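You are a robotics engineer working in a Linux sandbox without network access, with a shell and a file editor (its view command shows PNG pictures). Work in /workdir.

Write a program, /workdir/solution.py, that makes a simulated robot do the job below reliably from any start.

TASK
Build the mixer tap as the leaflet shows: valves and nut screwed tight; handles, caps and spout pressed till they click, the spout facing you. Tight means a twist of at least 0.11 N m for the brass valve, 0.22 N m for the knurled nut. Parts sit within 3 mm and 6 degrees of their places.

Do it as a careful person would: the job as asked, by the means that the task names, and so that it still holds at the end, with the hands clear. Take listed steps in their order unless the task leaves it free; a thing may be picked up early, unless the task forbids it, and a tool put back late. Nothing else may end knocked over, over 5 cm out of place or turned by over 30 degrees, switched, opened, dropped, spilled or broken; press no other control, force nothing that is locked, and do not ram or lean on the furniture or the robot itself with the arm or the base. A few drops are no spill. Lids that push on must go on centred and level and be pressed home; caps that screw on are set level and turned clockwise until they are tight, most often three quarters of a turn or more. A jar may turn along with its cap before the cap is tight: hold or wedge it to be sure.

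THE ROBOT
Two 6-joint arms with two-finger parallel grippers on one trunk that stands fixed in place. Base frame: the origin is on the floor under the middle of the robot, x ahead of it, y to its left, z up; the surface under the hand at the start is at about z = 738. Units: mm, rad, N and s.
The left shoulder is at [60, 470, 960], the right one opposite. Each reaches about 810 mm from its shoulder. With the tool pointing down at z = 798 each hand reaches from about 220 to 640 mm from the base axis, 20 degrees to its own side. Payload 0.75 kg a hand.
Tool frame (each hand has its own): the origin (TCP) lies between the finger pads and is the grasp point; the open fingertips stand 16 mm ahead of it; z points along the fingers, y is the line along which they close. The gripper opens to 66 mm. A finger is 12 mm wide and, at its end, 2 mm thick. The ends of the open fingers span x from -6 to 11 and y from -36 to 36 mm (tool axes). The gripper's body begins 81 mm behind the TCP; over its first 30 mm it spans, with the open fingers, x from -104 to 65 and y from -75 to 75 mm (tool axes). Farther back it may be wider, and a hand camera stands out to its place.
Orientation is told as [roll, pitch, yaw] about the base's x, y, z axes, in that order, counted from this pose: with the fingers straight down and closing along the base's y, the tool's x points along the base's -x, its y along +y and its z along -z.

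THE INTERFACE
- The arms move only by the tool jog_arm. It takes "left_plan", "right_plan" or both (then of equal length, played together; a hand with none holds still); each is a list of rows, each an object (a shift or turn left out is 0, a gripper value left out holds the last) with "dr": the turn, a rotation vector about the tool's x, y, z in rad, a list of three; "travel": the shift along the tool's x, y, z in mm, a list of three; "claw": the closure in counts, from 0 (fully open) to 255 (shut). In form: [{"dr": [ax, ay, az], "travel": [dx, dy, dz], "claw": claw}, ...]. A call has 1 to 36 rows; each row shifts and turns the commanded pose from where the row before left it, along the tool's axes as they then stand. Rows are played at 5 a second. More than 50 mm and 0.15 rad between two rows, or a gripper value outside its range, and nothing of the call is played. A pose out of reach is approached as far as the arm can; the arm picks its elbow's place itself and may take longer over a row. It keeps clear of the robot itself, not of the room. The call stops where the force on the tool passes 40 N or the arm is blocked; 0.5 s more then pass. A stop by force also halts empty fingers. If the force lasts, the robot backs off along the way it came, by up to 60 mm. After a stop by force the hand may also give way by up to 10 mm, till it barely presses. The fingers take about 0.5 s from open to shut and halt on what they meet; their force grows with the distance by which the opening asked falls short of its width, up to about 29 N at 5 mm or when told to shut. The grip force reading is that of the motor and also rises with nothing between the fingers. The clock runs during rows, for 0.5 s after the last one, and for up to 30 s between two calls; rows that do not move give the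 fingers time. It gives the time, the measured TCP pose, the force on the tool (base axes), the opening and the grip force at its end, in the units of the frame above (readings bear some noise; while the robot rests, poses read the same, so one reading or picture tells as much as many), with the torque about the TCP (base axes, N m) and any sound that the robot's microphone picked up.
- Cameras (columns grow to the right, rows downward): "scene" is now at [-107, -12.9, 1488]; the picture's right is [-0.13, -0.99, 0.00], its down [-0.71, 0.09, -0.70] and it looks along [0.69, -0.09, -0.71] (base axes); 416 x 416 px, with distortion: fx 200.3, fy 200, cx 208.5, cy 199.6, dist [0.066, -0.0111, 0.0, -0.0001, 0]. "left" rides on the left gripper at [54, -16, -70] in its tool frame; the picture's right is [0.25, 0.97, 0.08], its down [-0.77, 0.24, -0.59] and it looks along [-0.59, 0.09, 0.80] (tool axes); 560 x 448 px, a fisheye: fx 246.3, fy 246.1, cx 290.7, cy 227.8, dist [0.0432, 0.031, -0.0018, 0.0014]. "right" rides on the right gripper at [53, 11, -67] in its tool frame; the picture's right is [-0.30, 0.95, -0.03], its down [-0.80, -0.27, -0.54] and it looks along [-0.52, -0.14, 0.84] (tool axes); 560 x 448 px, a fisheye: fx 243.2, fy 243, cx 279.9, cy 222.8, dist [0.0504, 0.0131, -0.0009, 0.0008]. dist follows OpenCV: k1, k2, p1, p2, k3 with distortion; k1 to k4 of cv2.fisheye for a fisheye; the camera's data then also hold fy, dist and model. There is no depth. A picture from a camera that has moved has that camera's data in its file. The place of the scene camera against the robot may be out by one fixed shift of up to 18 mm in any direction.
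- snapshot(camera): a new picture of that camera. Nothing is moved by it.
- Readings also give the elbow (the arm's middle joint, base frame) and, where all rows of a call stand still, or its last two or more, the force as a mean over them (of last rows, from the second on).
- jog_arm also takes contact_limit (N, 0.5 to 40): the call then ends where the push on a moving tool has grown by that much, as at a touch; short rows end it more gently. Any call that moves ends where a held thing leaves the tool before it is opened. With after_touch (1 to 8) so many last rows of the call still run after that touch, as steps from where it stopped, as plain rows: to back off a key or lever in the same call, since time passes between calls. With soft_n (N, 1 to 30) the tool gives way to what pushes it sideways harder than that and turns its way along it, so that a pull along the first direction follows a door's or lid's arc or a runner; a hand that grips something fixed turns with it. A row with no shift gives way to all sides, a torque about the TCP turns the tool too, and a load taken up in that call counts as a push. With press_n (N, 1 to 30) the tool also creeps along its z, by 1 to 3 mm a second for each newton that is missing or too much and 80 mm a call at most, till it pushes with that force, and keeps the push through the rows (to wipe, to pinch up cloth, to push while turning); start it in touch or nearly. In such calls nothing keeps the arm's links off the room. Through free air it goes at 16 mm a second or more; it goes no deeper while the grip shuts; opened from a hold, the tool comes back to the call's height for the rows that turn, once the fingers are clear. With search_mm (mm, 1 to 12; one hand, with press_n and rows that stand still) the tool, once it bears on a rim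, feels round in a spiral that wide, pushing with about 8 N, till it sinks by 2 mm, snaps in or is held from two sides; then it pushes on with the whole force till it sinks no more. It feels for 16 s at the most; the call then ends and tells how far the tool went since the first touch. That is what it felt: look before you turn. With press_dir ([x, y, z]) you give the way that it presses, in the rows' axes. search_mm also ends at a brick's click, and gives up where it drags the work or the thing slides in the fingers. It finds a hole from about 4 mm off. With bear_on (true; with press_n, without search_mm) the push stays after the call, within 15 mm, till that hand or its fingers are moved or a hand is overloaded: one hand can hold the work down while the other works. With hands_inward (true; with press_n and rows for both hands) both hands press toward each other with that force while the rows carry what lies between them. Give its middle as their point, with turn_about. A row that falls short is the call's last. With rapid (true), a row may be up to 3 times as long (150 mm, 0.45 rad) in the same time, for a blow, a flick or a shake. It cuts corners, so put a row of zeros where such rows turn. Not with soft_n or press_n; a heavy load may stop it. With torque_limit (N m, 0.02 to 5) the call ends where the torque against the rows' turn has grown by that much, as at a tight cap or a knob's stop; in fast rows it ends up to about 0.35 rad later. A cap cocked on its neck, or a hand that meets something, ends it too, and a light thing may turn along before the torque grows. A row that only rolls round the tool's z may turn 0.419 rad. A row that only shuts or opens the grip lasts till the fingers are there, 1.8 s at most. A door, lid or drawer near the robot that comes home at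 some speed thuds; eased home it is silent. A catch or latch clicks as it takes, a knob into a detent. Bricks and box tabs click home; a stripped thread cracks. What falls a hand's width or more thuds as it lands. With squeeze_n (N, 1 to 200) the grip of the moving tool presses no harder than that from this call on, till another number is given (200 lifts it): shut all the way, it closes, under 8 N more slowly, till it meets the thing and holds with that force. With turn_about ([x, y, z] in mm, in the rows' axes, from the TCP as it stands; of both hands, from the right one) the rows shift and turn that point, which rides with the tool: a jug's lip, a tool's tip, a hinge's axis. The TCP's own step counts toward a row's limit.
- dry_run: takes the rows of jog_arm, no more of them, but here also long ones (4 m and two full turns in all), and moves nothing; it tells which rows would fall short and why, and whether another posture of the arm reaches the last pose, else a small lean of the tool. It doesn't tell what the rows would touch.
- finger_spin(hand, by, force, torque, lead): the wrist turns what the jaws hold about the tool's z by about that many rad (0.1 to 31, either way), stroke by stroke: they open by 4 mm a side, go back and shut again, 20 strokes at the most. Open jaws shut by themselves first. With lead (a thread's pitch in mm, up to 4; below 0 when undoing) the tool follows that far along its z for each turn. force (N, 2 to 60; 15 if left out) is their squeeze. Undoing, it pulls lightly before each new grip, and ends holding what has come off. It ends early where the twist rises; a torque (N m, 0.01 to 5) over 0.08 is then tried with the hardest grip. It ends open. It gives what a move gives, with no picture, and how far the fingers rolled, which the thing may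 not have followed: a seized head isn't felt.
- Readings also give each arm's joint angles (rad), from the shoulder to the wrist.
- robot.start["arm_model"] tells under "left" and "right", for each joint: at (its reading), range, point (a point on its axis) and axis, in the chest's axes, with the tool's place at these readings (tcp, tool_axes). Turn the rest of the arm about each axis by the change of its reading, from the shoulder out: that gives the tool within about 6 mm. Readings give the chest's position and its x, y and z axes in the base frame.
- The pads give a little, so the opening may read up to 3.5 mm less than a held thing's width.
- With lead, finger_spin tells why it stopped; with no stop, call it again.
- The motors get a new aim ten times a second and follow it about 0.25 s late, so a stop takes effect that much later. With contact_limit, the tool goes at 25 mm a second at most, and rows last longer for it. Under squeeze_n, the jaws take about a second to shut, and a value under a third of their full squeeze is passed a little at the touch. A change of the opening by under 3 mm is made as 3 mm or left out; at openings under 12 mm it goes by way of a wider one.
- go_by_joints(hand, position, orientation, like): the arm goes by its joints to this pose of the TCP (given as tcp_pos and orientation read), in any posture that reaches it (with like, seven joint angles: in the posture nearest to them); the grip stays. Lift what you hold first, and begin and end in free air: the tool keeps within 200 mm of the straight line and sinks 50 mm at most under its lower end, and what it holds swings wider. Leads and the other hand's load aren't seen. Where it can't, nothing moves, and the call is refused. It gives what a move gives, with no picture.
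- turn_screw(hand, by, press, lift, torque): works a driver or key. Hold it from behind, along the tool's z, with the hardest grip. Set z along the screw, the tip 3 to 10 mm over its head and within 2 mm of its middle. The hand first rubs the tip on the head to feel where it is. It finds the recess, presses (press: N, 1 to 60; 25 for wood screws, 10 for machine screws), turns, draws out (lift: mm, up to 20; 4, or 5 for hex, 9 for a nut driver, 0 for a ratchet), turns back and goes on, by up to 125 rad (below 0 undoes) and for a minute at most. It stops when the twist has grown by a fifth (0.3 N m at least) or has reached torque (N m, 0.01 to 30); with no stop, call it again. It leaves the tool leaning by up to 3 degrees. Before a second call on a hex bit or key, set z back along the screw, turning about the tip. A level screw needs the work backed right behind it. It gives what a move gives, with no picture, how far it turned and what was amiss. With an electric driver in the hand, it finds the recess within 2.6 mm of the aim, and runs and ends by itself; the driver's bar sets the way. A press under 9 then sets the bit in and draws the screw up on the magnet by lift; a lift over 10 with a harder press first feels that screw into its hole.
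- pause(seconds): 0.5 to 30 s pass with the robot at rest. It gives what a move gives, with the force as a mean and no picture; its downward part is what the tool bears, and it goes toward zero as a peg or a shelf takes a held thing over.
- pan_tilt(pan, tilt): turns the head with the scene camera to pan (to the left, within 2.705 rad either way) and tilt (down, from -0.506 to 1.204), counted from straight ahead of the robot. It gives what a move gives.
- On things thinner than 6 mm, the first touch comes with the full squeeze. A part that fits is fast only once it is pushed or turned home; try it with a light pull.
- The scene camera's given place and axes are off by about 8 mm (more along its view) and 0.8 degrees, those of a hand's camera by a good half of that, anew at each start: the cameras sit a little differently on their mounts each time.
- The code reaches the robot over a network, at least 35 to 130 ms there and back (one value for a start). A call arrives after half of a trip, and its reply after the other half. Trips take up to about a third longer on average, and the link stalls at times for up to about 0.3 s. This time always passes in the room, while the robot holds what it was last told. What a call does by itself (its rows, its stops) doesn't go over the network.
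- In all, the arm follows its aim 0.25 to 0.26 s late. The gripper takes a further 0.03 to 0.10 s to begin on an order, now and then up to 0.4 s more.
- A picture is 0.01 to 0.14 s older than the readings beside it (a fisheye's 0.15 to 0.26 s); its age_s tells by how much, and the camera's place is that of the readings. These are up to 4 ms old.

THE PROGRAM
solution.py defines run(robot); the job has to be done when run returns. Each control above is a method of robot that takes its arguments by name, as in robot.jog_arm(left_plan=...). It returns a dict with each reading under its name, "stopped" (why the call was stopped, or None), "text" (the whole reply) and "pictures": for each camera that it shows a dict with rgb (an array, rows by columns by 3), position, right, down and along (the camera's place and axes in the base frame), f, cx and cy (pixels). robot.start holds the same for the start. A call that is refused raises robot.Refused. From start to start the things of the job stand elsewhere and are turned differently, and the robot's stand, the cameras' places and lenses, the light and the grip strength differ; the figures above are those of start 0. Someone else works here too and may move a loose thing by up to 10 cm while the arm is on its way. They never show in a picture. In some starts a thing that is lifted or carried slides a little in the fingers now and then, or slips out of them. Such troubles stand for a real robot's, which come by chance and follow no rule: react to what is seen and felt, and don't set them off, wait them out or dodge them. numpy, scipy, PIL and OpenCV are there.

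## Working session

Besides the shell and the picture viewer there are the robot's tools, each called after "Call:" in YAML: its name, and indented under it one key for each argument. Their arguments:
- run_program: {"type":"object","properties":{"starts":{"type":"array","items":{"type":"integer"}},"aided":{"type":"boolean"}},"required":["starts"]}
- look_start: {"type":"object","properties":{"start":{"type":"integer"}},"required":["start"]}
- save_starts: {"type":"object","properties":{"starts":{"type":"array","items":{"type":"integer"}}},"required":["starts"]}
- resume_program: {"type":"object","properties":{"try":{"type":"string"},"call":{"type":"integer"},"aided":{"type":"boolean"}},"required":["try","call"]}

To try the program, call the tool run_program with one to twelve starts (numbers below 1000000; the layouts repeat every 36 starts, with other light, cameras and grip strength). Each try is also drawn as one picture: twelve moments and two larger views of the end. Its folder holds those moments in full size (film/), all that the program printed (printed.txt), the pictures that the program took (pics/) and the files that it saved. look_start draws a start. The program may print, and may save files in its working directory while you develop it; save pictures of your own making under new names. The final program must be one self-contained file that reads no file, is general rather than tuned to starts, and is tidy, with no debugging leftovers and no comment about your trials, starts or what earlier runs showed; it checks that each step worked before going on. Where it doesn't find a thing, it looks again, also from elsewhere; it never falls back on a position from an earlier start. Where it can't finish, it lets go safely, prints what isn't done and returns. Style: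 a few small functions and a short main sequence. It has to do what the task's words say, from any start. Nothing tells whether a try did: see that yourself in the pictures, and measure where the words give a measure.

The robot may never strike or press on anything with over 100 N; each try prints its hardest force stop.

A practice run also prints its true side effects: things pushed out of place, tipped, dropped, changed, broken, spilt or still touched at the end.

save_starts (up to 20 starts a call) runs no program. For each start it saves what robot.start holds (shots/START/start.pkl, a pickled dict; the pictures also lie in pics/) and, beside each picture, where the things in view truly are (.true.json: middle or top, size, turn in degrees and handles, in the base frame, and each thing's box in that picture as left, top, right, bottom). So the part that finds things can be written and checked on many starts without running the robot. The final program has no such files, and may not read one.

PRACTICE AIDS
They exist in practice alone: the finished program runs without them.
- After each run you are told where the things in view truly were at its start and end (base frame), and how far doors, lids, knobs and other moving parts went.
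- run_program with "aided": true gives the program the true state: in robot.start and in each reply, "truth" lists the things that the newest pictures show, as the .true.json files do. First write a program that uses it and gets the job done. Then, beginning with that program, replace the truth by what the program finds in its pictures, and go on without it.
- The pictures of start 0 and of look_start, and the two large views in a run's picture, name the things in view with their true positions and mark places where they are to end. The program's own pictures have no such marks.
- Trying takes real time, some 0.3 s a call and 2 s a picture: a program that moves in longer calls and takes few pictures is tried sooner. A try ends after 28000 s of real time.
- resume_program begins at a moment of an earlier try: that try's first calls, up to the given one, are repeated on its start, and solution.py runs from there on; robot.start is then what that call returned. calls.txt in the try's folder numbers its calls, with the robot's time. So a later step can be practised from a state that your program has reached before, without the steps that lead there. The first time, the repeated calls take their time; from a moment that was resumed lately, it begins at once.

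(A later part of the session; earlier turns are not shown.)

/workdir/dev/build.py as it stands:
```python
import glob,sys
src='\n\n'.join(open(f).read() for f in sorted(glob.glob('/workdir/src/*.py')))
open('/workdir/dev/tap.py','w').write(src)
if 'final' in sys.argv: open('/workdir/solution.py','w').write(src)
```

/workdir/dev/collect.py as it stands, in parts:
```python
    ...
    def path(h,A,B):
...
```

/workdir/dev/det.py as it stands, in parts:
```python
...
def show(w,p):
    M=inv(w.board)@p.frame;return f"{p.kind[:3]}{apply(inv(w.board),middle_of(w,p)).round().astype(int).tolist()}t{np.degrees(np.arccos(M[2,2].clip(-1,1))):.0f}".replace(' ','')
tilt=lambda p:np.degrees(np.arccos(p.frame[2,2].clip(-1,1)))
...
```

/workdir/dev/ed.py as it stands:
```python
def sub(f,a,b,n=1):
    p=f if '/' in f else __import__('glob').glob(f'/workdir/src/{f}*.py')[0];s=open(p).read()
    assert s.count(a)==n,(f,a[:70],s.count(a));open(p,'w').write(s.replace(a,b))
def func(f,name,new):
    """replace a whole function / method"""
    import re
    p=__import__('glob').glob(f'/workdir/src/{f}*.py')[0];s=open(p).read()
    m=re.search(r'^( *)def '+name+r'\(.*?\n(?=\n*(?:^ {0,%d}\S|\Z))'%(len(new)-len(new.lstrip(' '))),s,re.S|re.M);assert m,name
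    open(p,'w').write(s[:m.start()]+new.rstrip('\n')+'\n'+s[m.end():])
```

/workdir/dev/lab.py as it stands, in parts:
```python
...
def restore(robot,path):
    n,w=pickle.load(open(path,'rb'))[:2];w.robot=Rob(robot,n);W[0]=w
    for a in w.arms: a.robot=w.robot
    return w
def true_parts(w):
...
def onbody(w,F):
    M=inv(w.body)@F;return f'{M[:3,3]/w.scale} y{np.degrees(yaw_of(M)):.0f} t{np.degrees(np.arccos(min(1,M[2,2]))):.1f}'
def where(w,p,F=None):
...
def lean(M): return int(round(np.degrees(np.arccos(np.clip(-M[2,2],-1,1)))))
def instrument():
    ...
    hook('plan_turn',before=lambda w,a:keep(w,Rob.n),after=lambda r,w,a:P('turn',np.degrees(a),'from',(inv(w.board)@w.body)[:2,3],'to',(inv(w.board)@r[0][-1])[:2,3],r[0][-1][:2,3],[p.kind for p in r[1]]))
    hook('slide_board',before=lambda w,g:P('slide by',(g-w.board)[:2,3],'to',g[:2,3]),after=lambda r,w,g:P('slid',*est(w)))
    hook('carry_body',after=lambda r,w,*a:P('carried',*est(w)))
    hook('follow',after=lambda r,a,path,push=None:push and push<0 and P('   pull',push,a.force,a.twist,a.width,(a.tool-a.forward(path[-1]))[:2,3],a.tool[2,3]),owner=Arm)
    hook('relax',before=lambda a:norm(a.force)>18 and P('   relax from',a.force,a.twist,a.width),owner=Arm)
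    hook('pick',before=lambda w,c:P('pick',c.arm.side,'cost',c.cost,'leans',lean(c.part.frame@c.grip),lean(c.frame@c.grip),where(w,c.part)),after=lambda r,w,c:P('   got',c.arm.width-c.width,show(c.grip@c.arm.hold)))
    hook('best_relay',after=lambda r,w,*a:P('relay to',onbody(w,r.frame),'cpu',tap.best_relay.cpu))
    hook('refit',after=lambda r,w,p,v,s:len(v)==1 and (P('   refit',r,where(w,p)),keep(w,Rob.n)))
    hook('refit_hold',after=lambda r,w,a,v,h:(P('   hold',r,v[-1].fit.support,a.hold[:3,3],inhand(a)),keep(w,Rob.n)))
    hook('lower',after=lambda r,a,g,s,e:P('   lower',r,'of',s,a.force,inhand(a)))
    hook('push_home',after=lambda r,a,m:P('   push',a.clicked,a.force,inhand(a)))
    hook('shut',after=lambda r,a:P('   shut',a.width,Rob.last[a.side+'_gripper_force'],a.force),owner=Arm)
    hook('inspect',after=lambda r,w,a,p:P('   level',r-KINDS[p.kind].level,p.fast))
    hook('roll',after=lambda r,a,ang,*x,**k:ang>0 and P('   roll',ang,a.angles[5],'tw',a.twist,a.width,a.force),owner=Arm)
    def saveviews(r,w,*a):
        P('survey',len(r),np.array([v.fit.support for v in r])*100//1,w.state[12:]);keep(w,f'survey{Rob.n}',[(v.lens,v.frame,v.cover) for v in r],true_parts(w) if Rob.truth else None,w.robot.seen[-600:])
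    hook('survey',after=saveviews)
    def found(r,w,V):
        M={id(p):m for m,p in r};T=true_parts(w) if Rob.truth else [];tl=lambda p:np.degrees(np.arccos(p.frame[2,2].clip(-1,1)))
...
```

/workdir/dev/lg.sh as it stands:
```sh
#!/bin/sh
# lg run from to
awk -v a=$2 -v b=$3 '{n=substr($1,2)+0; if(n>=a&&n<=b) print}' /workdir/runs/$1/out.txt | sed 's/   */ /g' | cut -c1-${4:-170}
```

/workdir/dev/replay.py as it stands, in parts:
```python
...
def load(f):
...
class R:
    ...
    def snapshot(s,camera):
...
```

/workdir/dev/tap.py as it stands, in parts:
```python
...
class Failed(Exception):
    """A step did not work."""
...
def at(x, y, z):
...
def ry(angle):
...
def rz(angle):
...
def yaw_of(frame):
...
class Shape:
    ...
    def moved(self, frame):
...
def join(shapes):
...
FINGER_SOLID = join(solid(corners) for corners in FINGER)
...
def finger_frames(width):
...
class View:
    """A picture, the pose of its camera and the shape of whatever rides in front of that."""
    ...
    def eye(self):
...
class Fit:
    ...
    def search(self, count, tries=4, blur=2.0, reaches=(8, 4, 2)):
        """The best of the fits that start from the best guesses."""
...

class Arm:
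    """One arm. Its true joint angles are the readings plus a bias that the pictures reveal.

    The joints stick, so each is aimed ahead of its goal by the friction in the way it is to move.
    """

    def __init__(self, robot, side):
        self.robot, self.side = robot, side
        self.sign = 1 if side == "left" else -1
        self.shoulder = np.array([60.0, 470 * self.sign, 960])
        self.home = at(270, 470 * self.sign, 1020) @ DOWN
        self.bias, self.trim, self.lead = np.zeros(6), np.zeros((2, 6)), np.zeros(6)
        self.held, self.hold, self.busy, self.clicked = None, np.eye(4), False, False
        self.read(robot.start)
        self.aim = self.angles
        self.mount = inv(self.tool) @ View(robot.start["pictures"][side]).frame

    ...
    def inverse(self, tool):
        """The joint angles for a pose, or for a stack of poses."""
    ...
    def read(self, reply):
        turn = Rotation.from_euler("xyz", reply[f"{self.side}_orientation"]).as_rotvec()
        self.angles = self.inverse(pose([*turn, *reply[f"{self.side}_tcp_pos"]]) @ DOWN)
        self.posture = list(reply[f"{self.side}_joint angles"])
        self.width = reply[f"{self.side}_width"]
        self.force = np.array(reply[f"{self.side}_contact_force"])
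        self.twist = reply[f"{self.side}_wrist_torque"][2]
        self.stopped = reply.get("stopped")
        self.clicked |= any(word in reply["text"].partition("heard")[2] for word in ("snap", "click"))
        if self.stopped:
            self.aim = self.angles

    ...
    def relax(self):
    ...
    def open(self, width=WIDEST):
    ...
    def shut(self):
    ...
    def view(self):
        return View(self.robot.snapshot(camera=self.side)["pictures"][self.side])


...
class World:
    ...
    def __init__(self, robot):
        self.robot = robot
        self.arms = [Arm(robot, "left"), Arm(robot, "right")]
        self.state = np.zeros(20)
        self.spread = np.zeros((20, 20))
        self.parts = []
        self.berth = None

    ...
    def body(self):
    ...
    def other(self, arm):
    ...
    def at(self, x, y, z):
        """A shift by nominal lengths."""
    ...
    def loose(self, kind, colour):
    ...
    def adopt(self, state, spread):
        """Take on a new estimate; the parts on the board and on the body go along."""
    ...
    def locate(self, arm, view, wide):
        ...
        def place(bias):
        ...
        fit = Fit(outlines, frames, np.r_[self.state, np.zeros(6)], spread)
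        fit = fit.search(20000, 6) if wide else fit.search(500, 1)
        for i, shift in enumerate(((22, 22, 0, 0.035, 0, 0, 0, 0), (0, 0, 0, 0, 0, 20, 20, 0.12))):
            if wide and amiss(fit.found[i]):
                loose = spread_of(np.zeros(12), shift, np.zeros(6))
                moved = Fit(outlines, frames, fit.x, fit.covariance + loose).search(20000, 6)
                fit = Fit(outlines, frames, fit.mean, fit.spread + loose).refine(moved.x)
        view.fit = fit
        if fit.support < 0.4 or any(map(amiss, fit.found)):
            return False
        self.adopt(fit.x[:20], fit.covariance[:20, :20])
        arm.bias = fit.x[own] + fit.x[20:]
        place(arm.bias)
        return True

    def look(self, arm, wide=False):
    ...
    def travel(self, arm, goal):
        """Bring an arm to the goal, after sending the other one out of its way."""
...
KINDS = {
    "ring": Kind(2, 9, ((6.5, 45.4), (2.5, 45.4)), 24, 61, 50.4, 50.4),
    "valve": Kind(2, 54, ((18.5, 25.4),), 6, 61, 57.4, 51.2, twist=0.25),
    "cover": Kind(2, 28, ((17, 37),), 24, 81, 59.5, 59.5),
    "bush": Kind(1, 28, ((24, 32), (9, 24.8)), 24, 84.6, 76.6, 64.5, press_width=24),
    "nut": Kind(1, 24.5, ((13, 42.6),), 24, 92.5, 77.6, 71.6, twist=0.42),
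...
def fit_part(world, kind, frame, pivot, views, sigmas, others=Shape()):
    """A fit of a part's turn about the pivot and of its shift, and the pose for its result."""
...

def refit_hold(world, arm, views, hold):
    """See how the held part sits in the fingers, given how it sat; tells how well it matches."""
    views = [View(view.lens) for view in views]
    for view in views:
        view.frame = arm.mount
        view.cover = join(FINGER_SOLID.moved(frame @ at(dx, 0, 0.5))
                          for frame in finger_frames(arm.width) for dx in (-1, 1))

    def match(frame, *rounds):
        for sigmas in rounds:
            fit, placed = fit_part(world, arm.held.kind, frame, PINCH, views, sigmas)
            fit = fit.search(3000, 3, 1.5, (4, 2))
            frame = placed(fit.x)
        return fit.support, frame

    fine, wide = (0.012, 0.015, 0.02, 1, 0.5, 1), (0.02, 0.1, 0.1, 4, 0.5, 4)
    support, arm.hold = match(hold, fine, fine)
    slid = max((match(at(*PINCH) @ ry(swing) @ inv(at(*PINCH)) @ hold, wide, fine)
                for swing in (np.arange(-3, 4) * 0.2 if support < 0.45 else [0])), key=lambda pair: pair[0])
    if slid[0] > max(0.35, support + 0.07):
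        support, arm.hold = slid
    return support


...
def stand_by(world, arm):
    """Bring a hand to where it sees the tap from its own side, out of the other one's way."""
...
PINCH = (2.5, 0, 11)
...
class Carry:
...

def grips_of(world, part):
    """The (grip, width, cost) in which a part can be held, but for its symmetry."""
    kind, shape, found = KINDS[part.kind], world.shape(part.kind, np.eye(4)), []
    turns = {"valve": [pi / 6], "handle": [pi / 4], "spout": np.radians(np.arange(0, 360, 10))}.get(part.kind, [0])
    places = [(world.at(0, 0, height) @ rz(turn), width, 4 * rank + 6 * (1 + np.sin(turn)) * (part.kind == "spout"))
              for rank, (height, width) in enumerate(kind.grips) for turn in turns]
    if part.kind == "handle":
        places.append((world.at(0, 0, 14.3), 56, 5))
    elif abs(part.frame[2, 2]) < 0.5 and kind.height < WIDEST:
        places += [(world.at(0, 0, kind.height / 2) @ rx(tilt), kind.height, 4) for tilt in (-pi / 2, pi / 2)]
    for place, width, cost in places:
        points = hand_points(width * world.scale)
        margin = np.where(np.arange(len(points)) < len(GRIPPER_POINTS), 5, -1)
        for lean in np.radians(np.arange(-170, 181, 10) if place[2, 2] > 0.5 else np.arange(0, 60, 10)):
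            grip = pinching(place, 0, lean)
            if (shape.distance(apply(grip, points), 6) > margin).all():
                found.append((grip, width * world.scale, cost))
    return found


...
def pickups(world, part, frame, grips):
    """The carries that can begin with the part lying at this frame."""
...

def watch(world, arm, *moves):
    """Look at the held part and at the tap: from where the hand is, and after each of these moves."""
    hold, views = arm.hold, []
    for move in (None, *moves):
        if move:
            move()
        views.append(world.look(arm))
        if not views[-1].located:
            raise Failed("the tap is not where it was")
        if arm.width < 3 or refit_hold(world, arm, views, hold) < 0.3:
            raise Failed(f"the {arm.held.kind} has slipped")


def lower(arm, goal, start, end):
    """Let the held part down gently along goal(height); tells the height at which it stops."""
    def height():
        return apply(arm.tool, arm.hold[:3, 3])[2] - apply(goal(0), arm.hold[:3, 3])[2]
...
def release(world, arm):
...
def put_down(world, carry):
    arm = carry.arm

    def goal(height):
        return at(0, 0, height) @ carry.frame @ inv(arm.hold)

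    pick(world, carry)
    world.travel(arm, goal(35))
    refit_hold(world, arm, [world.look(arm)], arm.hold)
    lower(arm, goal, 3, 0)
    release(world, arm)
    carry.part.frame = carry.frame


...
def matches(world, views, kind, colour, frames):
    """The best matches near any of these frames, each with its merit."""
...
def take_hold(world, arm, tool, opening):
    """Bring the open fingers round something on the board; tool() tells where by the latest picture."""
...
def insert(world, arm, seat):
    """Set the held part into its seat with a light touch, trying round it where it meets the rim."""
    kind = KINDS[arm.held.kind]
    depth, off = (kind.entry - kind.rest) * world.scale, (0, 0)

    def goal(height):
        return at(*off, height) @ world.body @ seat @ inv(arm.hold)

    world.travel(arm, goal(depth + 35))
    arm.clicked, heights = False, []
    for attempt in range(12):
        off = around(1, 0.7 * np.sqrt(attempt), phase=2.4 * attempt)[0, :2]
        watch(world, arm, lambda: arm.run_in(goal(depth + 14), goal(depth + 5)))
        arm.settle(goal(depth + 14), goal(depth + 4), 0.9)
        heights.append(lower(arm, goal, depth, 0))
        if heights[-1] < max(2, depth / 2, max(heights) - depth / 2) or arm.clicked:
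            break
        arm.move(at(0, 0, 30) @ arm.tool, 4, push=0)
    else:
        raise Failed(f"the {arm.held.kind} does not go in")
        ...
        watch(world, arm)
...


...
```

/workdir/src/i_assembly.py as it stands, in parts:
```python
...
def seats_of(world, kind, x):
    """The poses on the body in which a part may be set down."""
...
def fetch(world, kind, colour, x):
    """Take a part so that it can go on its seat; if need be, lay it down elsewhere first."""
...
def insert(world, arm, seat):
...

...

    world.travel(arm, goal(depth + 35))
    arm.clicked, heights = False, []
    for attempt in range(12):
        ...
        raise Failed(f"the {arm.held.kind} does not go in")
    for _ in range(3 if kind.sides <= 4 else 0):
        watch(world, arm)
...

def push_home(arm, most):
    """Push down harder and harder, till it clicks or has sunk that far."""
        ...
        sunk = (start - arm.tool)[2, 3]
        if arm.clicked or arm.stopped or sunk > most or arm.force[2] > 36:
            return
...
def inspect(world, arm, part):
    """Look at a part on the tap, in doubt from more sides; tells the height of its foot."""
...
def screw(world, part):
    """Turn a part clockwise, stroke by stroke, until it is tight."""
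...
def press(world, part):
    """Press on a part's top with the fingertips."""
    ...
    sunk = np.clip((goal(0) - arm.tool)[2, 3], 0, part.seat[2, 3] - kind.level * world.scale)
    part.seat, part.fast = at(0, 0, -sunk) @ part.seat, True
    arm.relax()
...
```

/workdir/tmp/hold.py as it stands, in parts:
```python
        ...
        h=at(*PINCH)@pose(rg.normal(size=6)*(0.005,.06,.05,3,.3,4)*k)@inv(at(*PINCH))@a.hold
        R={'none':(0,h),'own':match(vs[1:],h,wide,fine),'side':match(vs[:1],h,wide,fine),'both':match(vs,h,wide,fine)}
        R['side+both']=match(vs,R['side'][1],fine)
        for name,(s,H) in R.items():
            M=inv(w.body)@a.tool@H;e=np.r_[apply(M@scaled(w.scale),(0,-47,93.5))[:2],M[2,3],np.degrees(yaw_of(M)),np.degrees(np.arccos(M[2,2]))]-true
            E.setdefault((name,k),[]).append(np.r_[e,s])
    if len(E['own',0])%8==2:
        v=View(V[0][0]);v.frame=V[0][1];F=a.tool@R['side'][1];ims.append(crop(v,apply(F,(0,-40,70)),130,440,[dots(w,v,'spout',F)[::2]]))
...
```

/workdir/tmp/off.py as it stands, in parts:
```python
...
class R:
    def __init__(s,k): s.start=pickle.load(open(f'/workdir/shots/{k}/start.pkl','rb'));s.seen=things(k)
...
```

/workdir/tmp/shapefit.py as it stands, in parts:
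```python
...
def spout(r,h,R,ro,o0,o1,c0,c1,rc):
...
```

```bash
cd /workdir && export OMP_NUM_THREADS=1 OPENBLAS_NUM_THREADS=1; cat > tmp/e.py <<'E'
import sys,re;sys.path.insert(0,'dev')
from ed import *
func('f','refit_hold','''def beside_fingers(arm, view):
    """A view that was just taken, placed in an arm's tool frame."""
    placed = View(view.lens)
    placed.frame = inv(arm.tool) @ view.frame
    placed.cover = join(FINGER_SOLID.moved(frame @ at(dx, 0, 0.5))
                        for frame in finger_frames(arm.width) for dx in (-1, 1))
    return placed


def refit_hold(world, arm, views, hold):
    """See how the held part sits in the fingers, given how it sat; tells how well it matches."""
    def match(frame, *rounds):
        for sigmas in rounds:
            fit, placed = fit_part(world, arm.held.kind, frame, PINCH, views, sigmas)
            fit = fit.search(3000, 3, 1.5, (4, 2))
            frame = placed(fit.x)
        return fit.support, frame

    fine, wide = (0.012, 0.015, 0.02, 1, 0.5, 1), (0.02, 0.1, 0.1, 4, 0.5, 4)
    support, arm.hold = match(hold, fine, fine)
    long = arm.held.kind == "spout"
    swings = np.arange(-3, 4) * 0.2 if support < 0.45 else [0]
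    slides = range(-16, 33, 8) if long else [0]
    slid = max((match(at(*PINCH) @ ry(swing) @ inv(at(*PINCH)) @ hold @ at(0, 0, -slide), wide, fine)
                for swing, slide in product(swings, slides)), key=lambda pair: pair[0])
    if slid[0] > max(0.35, support + (0.02 if long else 0.07)):
        support, arm.hold = slid
    return support
''')
sub('e','''        if fit.support < 0.4 or any(map(amiss, fit.found)):
            return False
        self.adopt(fit.x[:20], fit.covariance[:20, :20])
        arm.bias = fit.x[own] + fit.x[20:]
        place(arm.bias)
        return True
''','''        located = fit.support > 0.4 and not any(map(amiss, fit.found))
        if located:
            self.adopt(fit.x[:20], fit.covariance[:20, :20])
            arm.bias = fit.x[own] + fit.x[20:]
        place(arm.bias)
        return located
''')
func('g1','watch','''def watch(world, arm, *moves):
    """Look at the held part and at the tap: from where the hand is, and after each of these moves.

    The hand that holds the spout sees it end on, so the other hand looks as well.
    """
    hold, views = arm.hold, []
    for move in (None, *moves):
        if move:
            move()
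        seen = [world.look(each) for each in [world.other(arm)] * (arm.held.kind == "spout") + [arm]]
        if not all(view.located for view in seen):
            raise Failed("the tap is not where it was")
        views += [beside_fingers(arm, view) for view in seen]
        if arm.width < 3 or refit_hold(world, arm, views, hold) < 0.3:
            raise Failed(f"the {arm.held.kind} has slipped")
''')
sub('g1','refit_hold(world, arm, [world.look(arm)], arm.hold)','refit_hold(world, arm, [beside_fingers(arm, world.look(arm))], arm.hold)')
sub('i','''    world.travel(arm, goal(depth + 35))
''','''    world.travel(arm, goal(depth + 35))
    if arm.held.kind == "spout":
        stand_by(world, world.other(arm))
''')
s=open('tmp/hold.py').read()
a=s.index("        R={'none'");b=s.index("        for name,")
s=s[:a]+"        h0=a.hold;t0=time.time();R={'both':(refit_hold(w,a,vs,h),a.hold)};a.hold=h0;t0=time.time()-t0\n"+s[b:s.index("    if len(E['own',0])")]+'''    print(f[23:26],*[' '.join(f'{x:4.1f}' for x in E['both',k][-1][:5])+f' {E["both",k][-1][5]*100:.0f} |' for k in(0,1)],round(t0,1))
'''
open('tmp/hold.py','w').write(s)
E
python tmp/e.py && python dev/build.py; python tmp/hold.py
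```

```text
108 -2.1 -2.7 -1.1 -1.9  0.2 57 | -0.1  0.1  0.8 -0.8 -0.5 58 | 0.5
108  0.2  0.2 -0.1  0.1  0.0 60 |  0.4  0.4 -0.1  0.3  0.1 60 | 0.5
108  0.2 -0.9 -0.7 -0.3 -0.7 57 |  0.7 -0.3 -0.7  0.0 -0.5 58 | 0.5
108  0.8  0.6 -0.1  0.2 -0.4 61 |  0.8  0.6 -0.2  0.2 -0.4 61 | 0.5
116  0.7 -0.0  1.0  0.4 -0.5 57 |  0.7 -0.1  1.1  0.3 -0.6 57 | 0.7
116  1.1  1.3 -0.9 -0.1  0.3 59 |  1.2  1.4 -1.2 -0.1  0.5 59 | 3.5
116  1.2  0.9  0.8  0.8 -0.4 61 |  1.1  1.0  0.5  0.6 -0.2 61 | 3.4
116  0.8  0.3 -0.1  1.3 -0.5 60 |  0.8  0.4 -0.2  1.2 -0.5 61 | 3.2
137  0.1 -0.1 -0.1 -0.5 -0.3 61 |  0.1 -0.1 -0.0 -0.5 -0.4 62 | 0.4
137 -0.1 -0.1 -0.5  0.2 -1.1 60 | -0.0  0.2 -0.7  0.2 -0.9 60 | 0.5
137 -0.1 -0.8 -0.1 -0.5 -1.1 62 | -0.1 -0.9 -0.2 -0.5 -1.3 60 | 0.5
137 -0.2 -0.1 -0.3  0.1 -0.8 59 | -0.1  0.1 -0.2  0.0 -0.9 59 | 0.5
59/  0.3  0.5  0.3 -0.1 -0.1 59 |  0.5  0.4  0.4  0.0  0.0 59 | 0.8
59/  1.1  0.2 -0.1 -0.2  0.0 57 |  1.2 -0.3  0.3 -0.2  0.4 56 | 1.0
59/  0.7  0.8 -0.3  0.4  0.7 59 |  2.1  1.0 -0.9  2.2  0.5 58 | 0.7
59/  1.3  1.2 -1.4  0.8 -0.4 58 |  3.3  1.4 -2.2  3.5 -0.2 60 | 0.5
92/ -0.3 -0.1  1.4 -0.7  0.1 62 | -0.1 -0.1  1.8 -0.5  0.3 62 | 3.2
92/ -2.0 -0.2  0.2 -1.3 -1.9 62 | -1.9 -0.2  0.1 -1.3 -1.9 62 | 3.3
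92/  3.2  0.5 -0.2  3.6 -0.1 62 |  2.8  0.6 -0.5  3.2 -0.3 63 | 3.1
92/  0.4  1.1  1.2  0.3 -0.6 63 |  2.8  1.3  0.3  3.5 -0.3 64 | 3.1
```

```bash
cd /workdir && export OMP_NUM_THREADS=1 OPENBLAS_NUM_THREADS=1; cat > tmp/e.py <<'E'
import sys,re;sys.path.insert(0,'dev')
from ed import *
sub('d','''class Arm:''','''class Ear:
    """Notes when something clicks home."""
    clicked = False

    def hear(self, reply):
        self.clicked |= any(word in reply["text"].partition("heard")[2] for word in ("snap", "click"))
        return reply


class Arm:''')
sub('d','''    def __init__(self, robot, side):
        self.robot, self.side = robot, side''','''    def __init__(self, robot, ear, side):
        self.robot, self.ear, self.side = robot, ear, side''')
sub('d','self.held, self.hold, self.busy, self.clicked = None, np.eye(4), False, False','self.held, self.hold, self.busy = None, np.eye(4), False')
sub('d','''        self.clicked |= any(word in reply["text"].partition("heard")[2] for word in ("snap", "click"))
        if self.stopped''','''        self.ear.hear(reply)
        if self.stopped''')
sub('d','View(self.robot.snapshot(camera=self.side)["pictures"]','View(self.ear.hear(self.robot.snapshot(camera=self.side))["pictures"]')
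sub('e','''        self.robot = robot
        self.arms = [Arm(robot, "left"), Arm(robot, "right")]''','''        self.robot, self.ear = robot, Ear()
        self.arms = [Arm(robot, self.ear, side) for side in ("left", "right")]''')
sub('f','fine, wide = (0.012, 0.015, 0.02, 1, 0.5, 1), (0.02, 0.1, 0.1, 4, 0.5, 4)\n','fine = 0.012, 0.015, 0.02, 1, 0.5, 1\n    wide = 0.02 + 0.06 * long * abs(hold[0, 2]), 0.1, 0.1, 4, 0.5, 4\n')
sub('f','''    long = arm.held.kind == "spout"
''','')
sub('f','''    fine = 0.012''','''    long = arm.held.kind == "spout"
    fine = 0.012''')
sub('g1','def grips_of(world, part):','def grips_of(world, part, heights=None):')
sub('g1','enumerate(kind.grips)','enumerate(heights or kind.grips)')
s=open('src/i_assembly.py').read()
a=s.index('    for _ in range(3 if kind.sides <= 4 else 0):');b=s.index('def push_home')
s=s[:a]+'''

def square_up(world, arm, seat):
    """Turn the held part in its seat till it points the right way."""
    for _ in range(3):
        watch(world, arm)
        foot = at(*(arm.tool @ arm.hold)[:3, 3])
        angle = yaw_of(world.body @ seat @ inv(arm.tool @ arm.hold))
        if world.ear.clicked or abs(angle) < 0.035:
            return
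        arm.move(at(0, 0, 1) @ foot @ rz(angle) @ inv(foot) @ arm.tool, 4, push=0)


'''+s[b:]
s=s.replace('if arm.clicked or arm.stopped','if arm.ear.clicked or arm.stopped').replace('arm.clicked','world.ear.clicked')
open('src/i_assembly.py','w').write(s)
sub('i','at(0, 0, -sunk) @ part.seat, True','at(0, 0, -sunk) @ part.seat, world.ear.clicked or not kind.clicks')
func('i','mount','''def press_collar(world, spout):
    """Take the spout just over its collar, so that the fingers can't slide down, and press it home."""
    seat = seats_of(world, "spout", 0)[0]
    spout.seat = seat @ rz(yaw_of(spout.seat))
    spout.frame = world.body @ spout.seat
    carries = pickups(world, spout, spout.frame, grips_of(world, spout, [(42, 18.2)]))
    if not carries:
        raise Failed("the spout's collar is out of reach")
    carry = min(carries, key=lambda carry: carry.cost)
    arm = carry.arm
    take_hold(world, arm, lambda: spout.frame @ carry.grip, carry.width + 14)
    stand_by(world, world.other(arm))
    arm.shut()
    arm.held, arm.hold = spout, inv(arm.tool) @ spout.frame
    for _ in range(3):
        if not world.ear.clicked:
            square_up(world, arm, seat)
            push_home(arm, 6)
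            arm.relax()
    release(world, arm)
    spout.fast = world.ear.clicked


def fasten(world, part):
    """Screw or press a part home where its kind needs that. A click proves it, or else its height."""
    kind = KINDS[part.kind]
    if part.kind == "spout":
        press_collar(world, part)
    elif kind.clicks:
        press(world, part)
    elif kind.twist or kind.press_width:
        arm = screw(world, part) if kind.twist else press(world, part)
        part.fast &= inspect(world, arm, part) < kind.level + 3.5
    else:
        part.fast = True


def mount(world, name, colour, x):
    """One step of the leaflet: put the part on, make it fast and check it."""
    kind = KINDS[name]
    part = next((part for part in world.parts
                 if part.kind == name and part.seat is not None and abs(part.seat[0, 3] - x) < 20), None)
    if part and kind.clicks and not part.fast:
        part.seat = part = None
    if part is None:
        arm, seat = fetch(world, name, colour, x)
        part = arm.held
        insert(world, arm, seat)
        if kind.sides <= 4:
            square_up(world, arm, seat)
        if kind.clicks:
            push_home(arm, 4.5)
        part.seat, part.fast = seat, kind.clicks and world.ear.clicked
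        release(world, arm)
        if not part.fast:
            inspect(world, arm, part)
    if not part.fast:
        fasten(world, part)
    if not part.fast:
        raise Failed(f"the {name} is not home")
''')
sub('dev/lab.py','a.clicked','a.ear.clicked')
sub('dev/lab.py','''    for a in w.arms: a.robot=w.robot
    return w''','''    w.ear=Ear()
    for a in w.arms: a.robot=w.robot;a.ear=w.ear
    return w''')
sub('dev/lab.py',"r,v[-1].fit.support,a.hold","r,a.hold")
sub('dev/lab.py',"min(1,M[2,2])","M[2,2].clip(-1,1)")
sub('dev/sum.py',"""l)[1]
""","""l)[1]+(lambda m:f' y{(int(m[1])+45)%90-45}t{m[2]}' if m and re.search('handle|spout',l) else '')(re.search(r'T\\[.*\\] y(\\S+) t(\\S+)',l))
""")
sub('dev/sum.py',"l[:150]","re.sub(r'\\(the readings.*|the force on the tool passed its limit','',l)[:150]")
E
python tmp/e.py && python dev/build.py; cat > tmp/a.py <<'E'
from off import *
import glob
for k in range(36):
    w=pickle.load(open(f'/workdir/tmp/st/state_{k}_spout_0.pkl','rb'))[1];s=w.loose('spout','chrome')[0];s.seat=seats_of(w,'spout',0)[0];s.frame=w.body@s.seat
    C=pickups(w,s,s.frame,grips_of(w,s,[(42,18.2)]));ok=''
    for a in w.arms:
        a.angles=a.inverse(a.home)
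        try: stand_by(w,a);ok+=f' {norm((a.tool-w.body)[:2,3]):.0f}'
        except Failed: ok+=' NO'
    c=C and min(C,key=lambda c:c.cost);print(k,len(C),c and f'{c.arm.side[0]}{lean(s.frame@c.grip)} az{np.degrees(np.arctan2(*-c.grip[1::-1,2])):.0f} c{c.cost:.0f}',ok,end=' | ')
E
python tmp/a.py; echo; dev/lg.sh 038_start125 385 440 | grep -E 'lower|pick|got|shut';  dev/lg.sh 038_start125 440 500 | grep -E 'lower|refit'; dev/lg.sh 038_start140 320 400 | grep -E 'lower|pick|shut'; dev/lg.sh 038_start136 474 539
```

```text
0 27 r40 az90 c4  230 230 | 1 34 r40 az90 c3  230 230 | 2 30 r30 az90 c2  230 230 | 3 18 r40 az50 c5  230 230 | 4 16 r40 az60 c4  230 230 | 5 15 r40 az50 c5  230 230 | 6 37 r30 az90 c2  230 230 | 7 20 r40 az50 c5  230 230 | 8 20 r40 az50 c5  230 230 | 9 24 r30 az90 c2  230 230 | 10 37 r30 az90 c2  230 230 | 11 28 r30 az80 c3  230 230 | 12 38 r30 az90 c2  230 230 | 13 24 l30 az90 c2  230 230 | 14 24 r40 az80 c4  230 230 | 15 13 l40 az110 c4  230 230 | 16 18 r40 az70 c4  230 230 | 17 19 l30 az100 c2  230 230 | 18 23 r40 az60 c4  230 230 | 19 23 r40 az90 c4  230 230 | 20 17 r40 az40 c5  230 230 | 21 19 l40 az100 c4  230 230 | 22 9 r40 az50 c5  230 230 | 23 14 r40 az40 c5  230 230 | 24 35 l30 az90 c2  230 230 | 25 16 r40 az50 c5  230 230 | 26 18 l40 az140 c5  230 230 | 27 28 r30 az90 c2  230 230 | 28 21 r40 az60 c4  230 230 | 29 34 r40 az90 c3  230 230 | 30 25 r30 az90 c2  230 230 | 31 22 r40 az50 c5  230 230 | 32 11 r40 az60 c4  230 230 | 33 19 l40 az110 c4  230 230 | 34 33 r40 az80 c3  230 230 | 35 30 r40 az90 c3  230 230 | 
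[392] lower 4.52 of 3.35 [-4. 3.8 8.2] valve [78.8 -1.2 62.2] y45 t0.4 T[79.5 -0.3 61.2] y76 t0
[402] lower 4.28 of 3.35 [-7.9 6.6 9.2] valve [80.5 0.8 62. ] y45 t0.3 T[79.5 0.8 61.2] y73 t0
[410] lower 4.11 of 3.35 [-3.2 3.7 12.1] valve [78.8 0.5 61.8] y45 t0.5 T[79.5 0.8 61.2] y74 t0
[421] lower 4.09 of 3.35 [-1.6 3.9 9.9] valve [80.1 -0.3 61.8] y45 t0.5 T[80.6 -0.3 61.2] y77 t0
[431] lower 4.45 of 3.35 [-8.6 5.6 9.4] valve [80.7 1.8 62.2] y46 t0.5 T[80.6 0.7 61.2] y76 t0
[439] lower 4.32 of 3.35 [ 9. -2.5 5.7] valve [79.1 -0. 62. ] y45 t0.5 T[80.6 0.7 61.2] y77 t0
[448] lower 4.81 of 3.35 [-2.8 2.9 11.5] valve [81.4 0.8 62.6] y46 t0.3 T[80.6 0.4 61.2] y76 t0
[458] lower 4.22 of 3.35 [-4.1 4.7 11.3] valve [79. 1.9 61.9] y45 t0.3 T[80.6 -0.7 61.2] y75 t0
[466] lower 4.44 of 3.35 [ 2.1 1.6 12.1] valve [78.7 -0.6 62.2] y45 t0.3 T[80.6 0.7 61.2] y77 t0
[474] lower 6.39 of 3.35 [ 7.4 -0.6 13.8] valve [83.4 1.5 64.3] y45 t0.8 T[84.9 1.7 63.4] y76 t0
[483] lower 4.26 of 3.35 [-3.2 2.6 9.9] valve [78.5 1.9 62. ] y45 t0.5 T[80.6 -0.7 61.2] y74 t0
[487] refit 0.65 valve [79.6 0.2 60.1] y46 t0.5 T[80.6 -0.7 61.2] y74 t0
[321] lower -1.48 of 3 [-2.6 -3. 7.2] valve [-141.8 -75.3 9.6] y-6 t90.0 T[80.6 0.3 51.6] y-154 t0
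[324] pick right cost 9.53 leans 50 40 valve [-142.2 -75.9 11.1] y-6 t90.0 T[80.6 0.3 51.6] y-154 t0
[334] shut 23.8 32.8 [-0.2 0.4 0.7]
[343] lower 2.71 of 3.56 [ 4.8 5.9 13.4] valve [79.3 0.1 60.1] y75 t0.5 T[80.6 0.3 51.6] y-154 t0
[351] lower 2.6 of 3.56 [3.6 3.1 8.2] valve [78.3 -0.2 60. ] y75 t0.3 T[80.4 -0.7 51.6] y-154 t0
[361] lower 2.78 of 3.56 [ 3.4 6.3 11.3] valve [79.1 -0.1 60.2] y75 t0.6 T[80.4 -0.7 51.6] y-154 t0
[373] lower 2.25 of 3.56 [-5.8 -1.6 9. ] valve [79. 0.2 59.7] y75 t0.3 T[80.4 -0.7 51.6] y-154 t0
[381] lower 2.69 of 3.56 [-5.2 -2. 10.2] valve [79.2 0.1 60.1] y75 t0.4 T[80.4 -0.7 51.6] y-154 t0
[391] lower 3.1 of 3.56 [-9.8 -4. 7.9] valve [79. 0. 60.5] y75 t0.1 T[80.4 -0.7 51.6] y-154 t0
[474] refit 0.59 cover [79.4 0. 59. ] y89 t1.0 T[80.3 1.1 59.2] y60 t0
[474] level -0.48 False
[474] == bush 0 t 966.3
[474] pick left cost 8.52 leans 43 40 bush [-343.4 -57.8 12.4] y-145 t80.8 T[-331.9 -68.7 -6.3] y175 t80
[478] refit 0.67 bush [-343.4 -55.7 12.6] y-145 t80.3 T[-331.9 -68.7 -6.3] y175 t80
[480] refit 0.72 bush [-343.4 -55.8 12.7] y-145 t80.1 T[-331.9 -68.7 -6.3] y175 t80
[484] shut 28.9 31.9 [ 0.5 -1.5 2.1]
[485] got -1.28 [ 0. 0. 0.4 -0. -0.1 0.1]
[487] hold 0.78 0.68 [-11. 0. 26.9] bush [ 1.2 1.4 121.8] y-150 t0.5 T[ 2.1 1.1 121.5] y173 t1
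[489] hold 0.83 0.68 [-11. 0.1 27. ] bush [-0.1 0.6 92.1] y-150 t0.5 T[ 2.1 1.1 90.9] y173 t0
[496] lower 8.17 of 7.55 [ 5.1 -7. 3.1] bush [ 2.1 0.3 85.2] y-150 t0.6 T[ 4.2 0. 84.6] y173 t1
[498] hold 0.84 0.68 [-11. 0. 27.] bush [ 1.5 -2.5 112.9] y-150 t1.2 T[ 3.2 -2.1 112. ] y172 t1
[500] hold 0.88 0.67 [-11. 0.1 27.1] bush [ 0.4 -1.5 88.6] y-150 t0.3 T[ 2.1 -2.1 87.7] y172 t0
[507] lower 6.46 of 7.55 [-2.9 5.7 8.9] bush [-0. 0.3 83.4] y-150 t0.2 T[ 1.1 0. 82.4] y173 t0
[509] hold 0.84 0.69 [-11. 0.1 27.1] bush [ -0.6 -2.3 113. ] y-150 t0.7 T[ 1.1 -2.1 112. ] y172 t0
[511] hold 0.87 0.69 [-11. 0.1 27.1] bush [ 2.5 2.2 90.4] y-150 t0.4 T[ 4.2 2.1 89.8] y172 t0
[518] lower 8.02 of 7.55 [-4.9 4.9 3.4] bush [ 2.2 -1.2 85.1] y-150 t0.5 T[ 3.2 -1.1 84.6] y172 t0
[520] hold 0.82 0.67 [-10.9 0. 26.9] bush [ 2.2 -1.9 112.7] y-151 t1.2 T[ 4.2 -1.1 111. ] y172 t1
[522] hold 0.85 0.68 [-10.9 0.1 27. ] bush [ 0. 1. 90.2] y-150 t0.1 T[ 2.1 1.1 89.8] y172 t0
[531] lower 4.34 of 7.55 [ 4.6 -3.2 6.8] bush [ 0.2 0.6 81.2] y-150 t0.4 T[ 1.1 0. 80.3] y172 t1
[535] refit 0.76 bush [ 0.1 -0.1 80.9] y-150 t0.4 T[ 1.1 0. 80.3] y172 t1
[539] !! Trouble: the bush is not in its seat.
```

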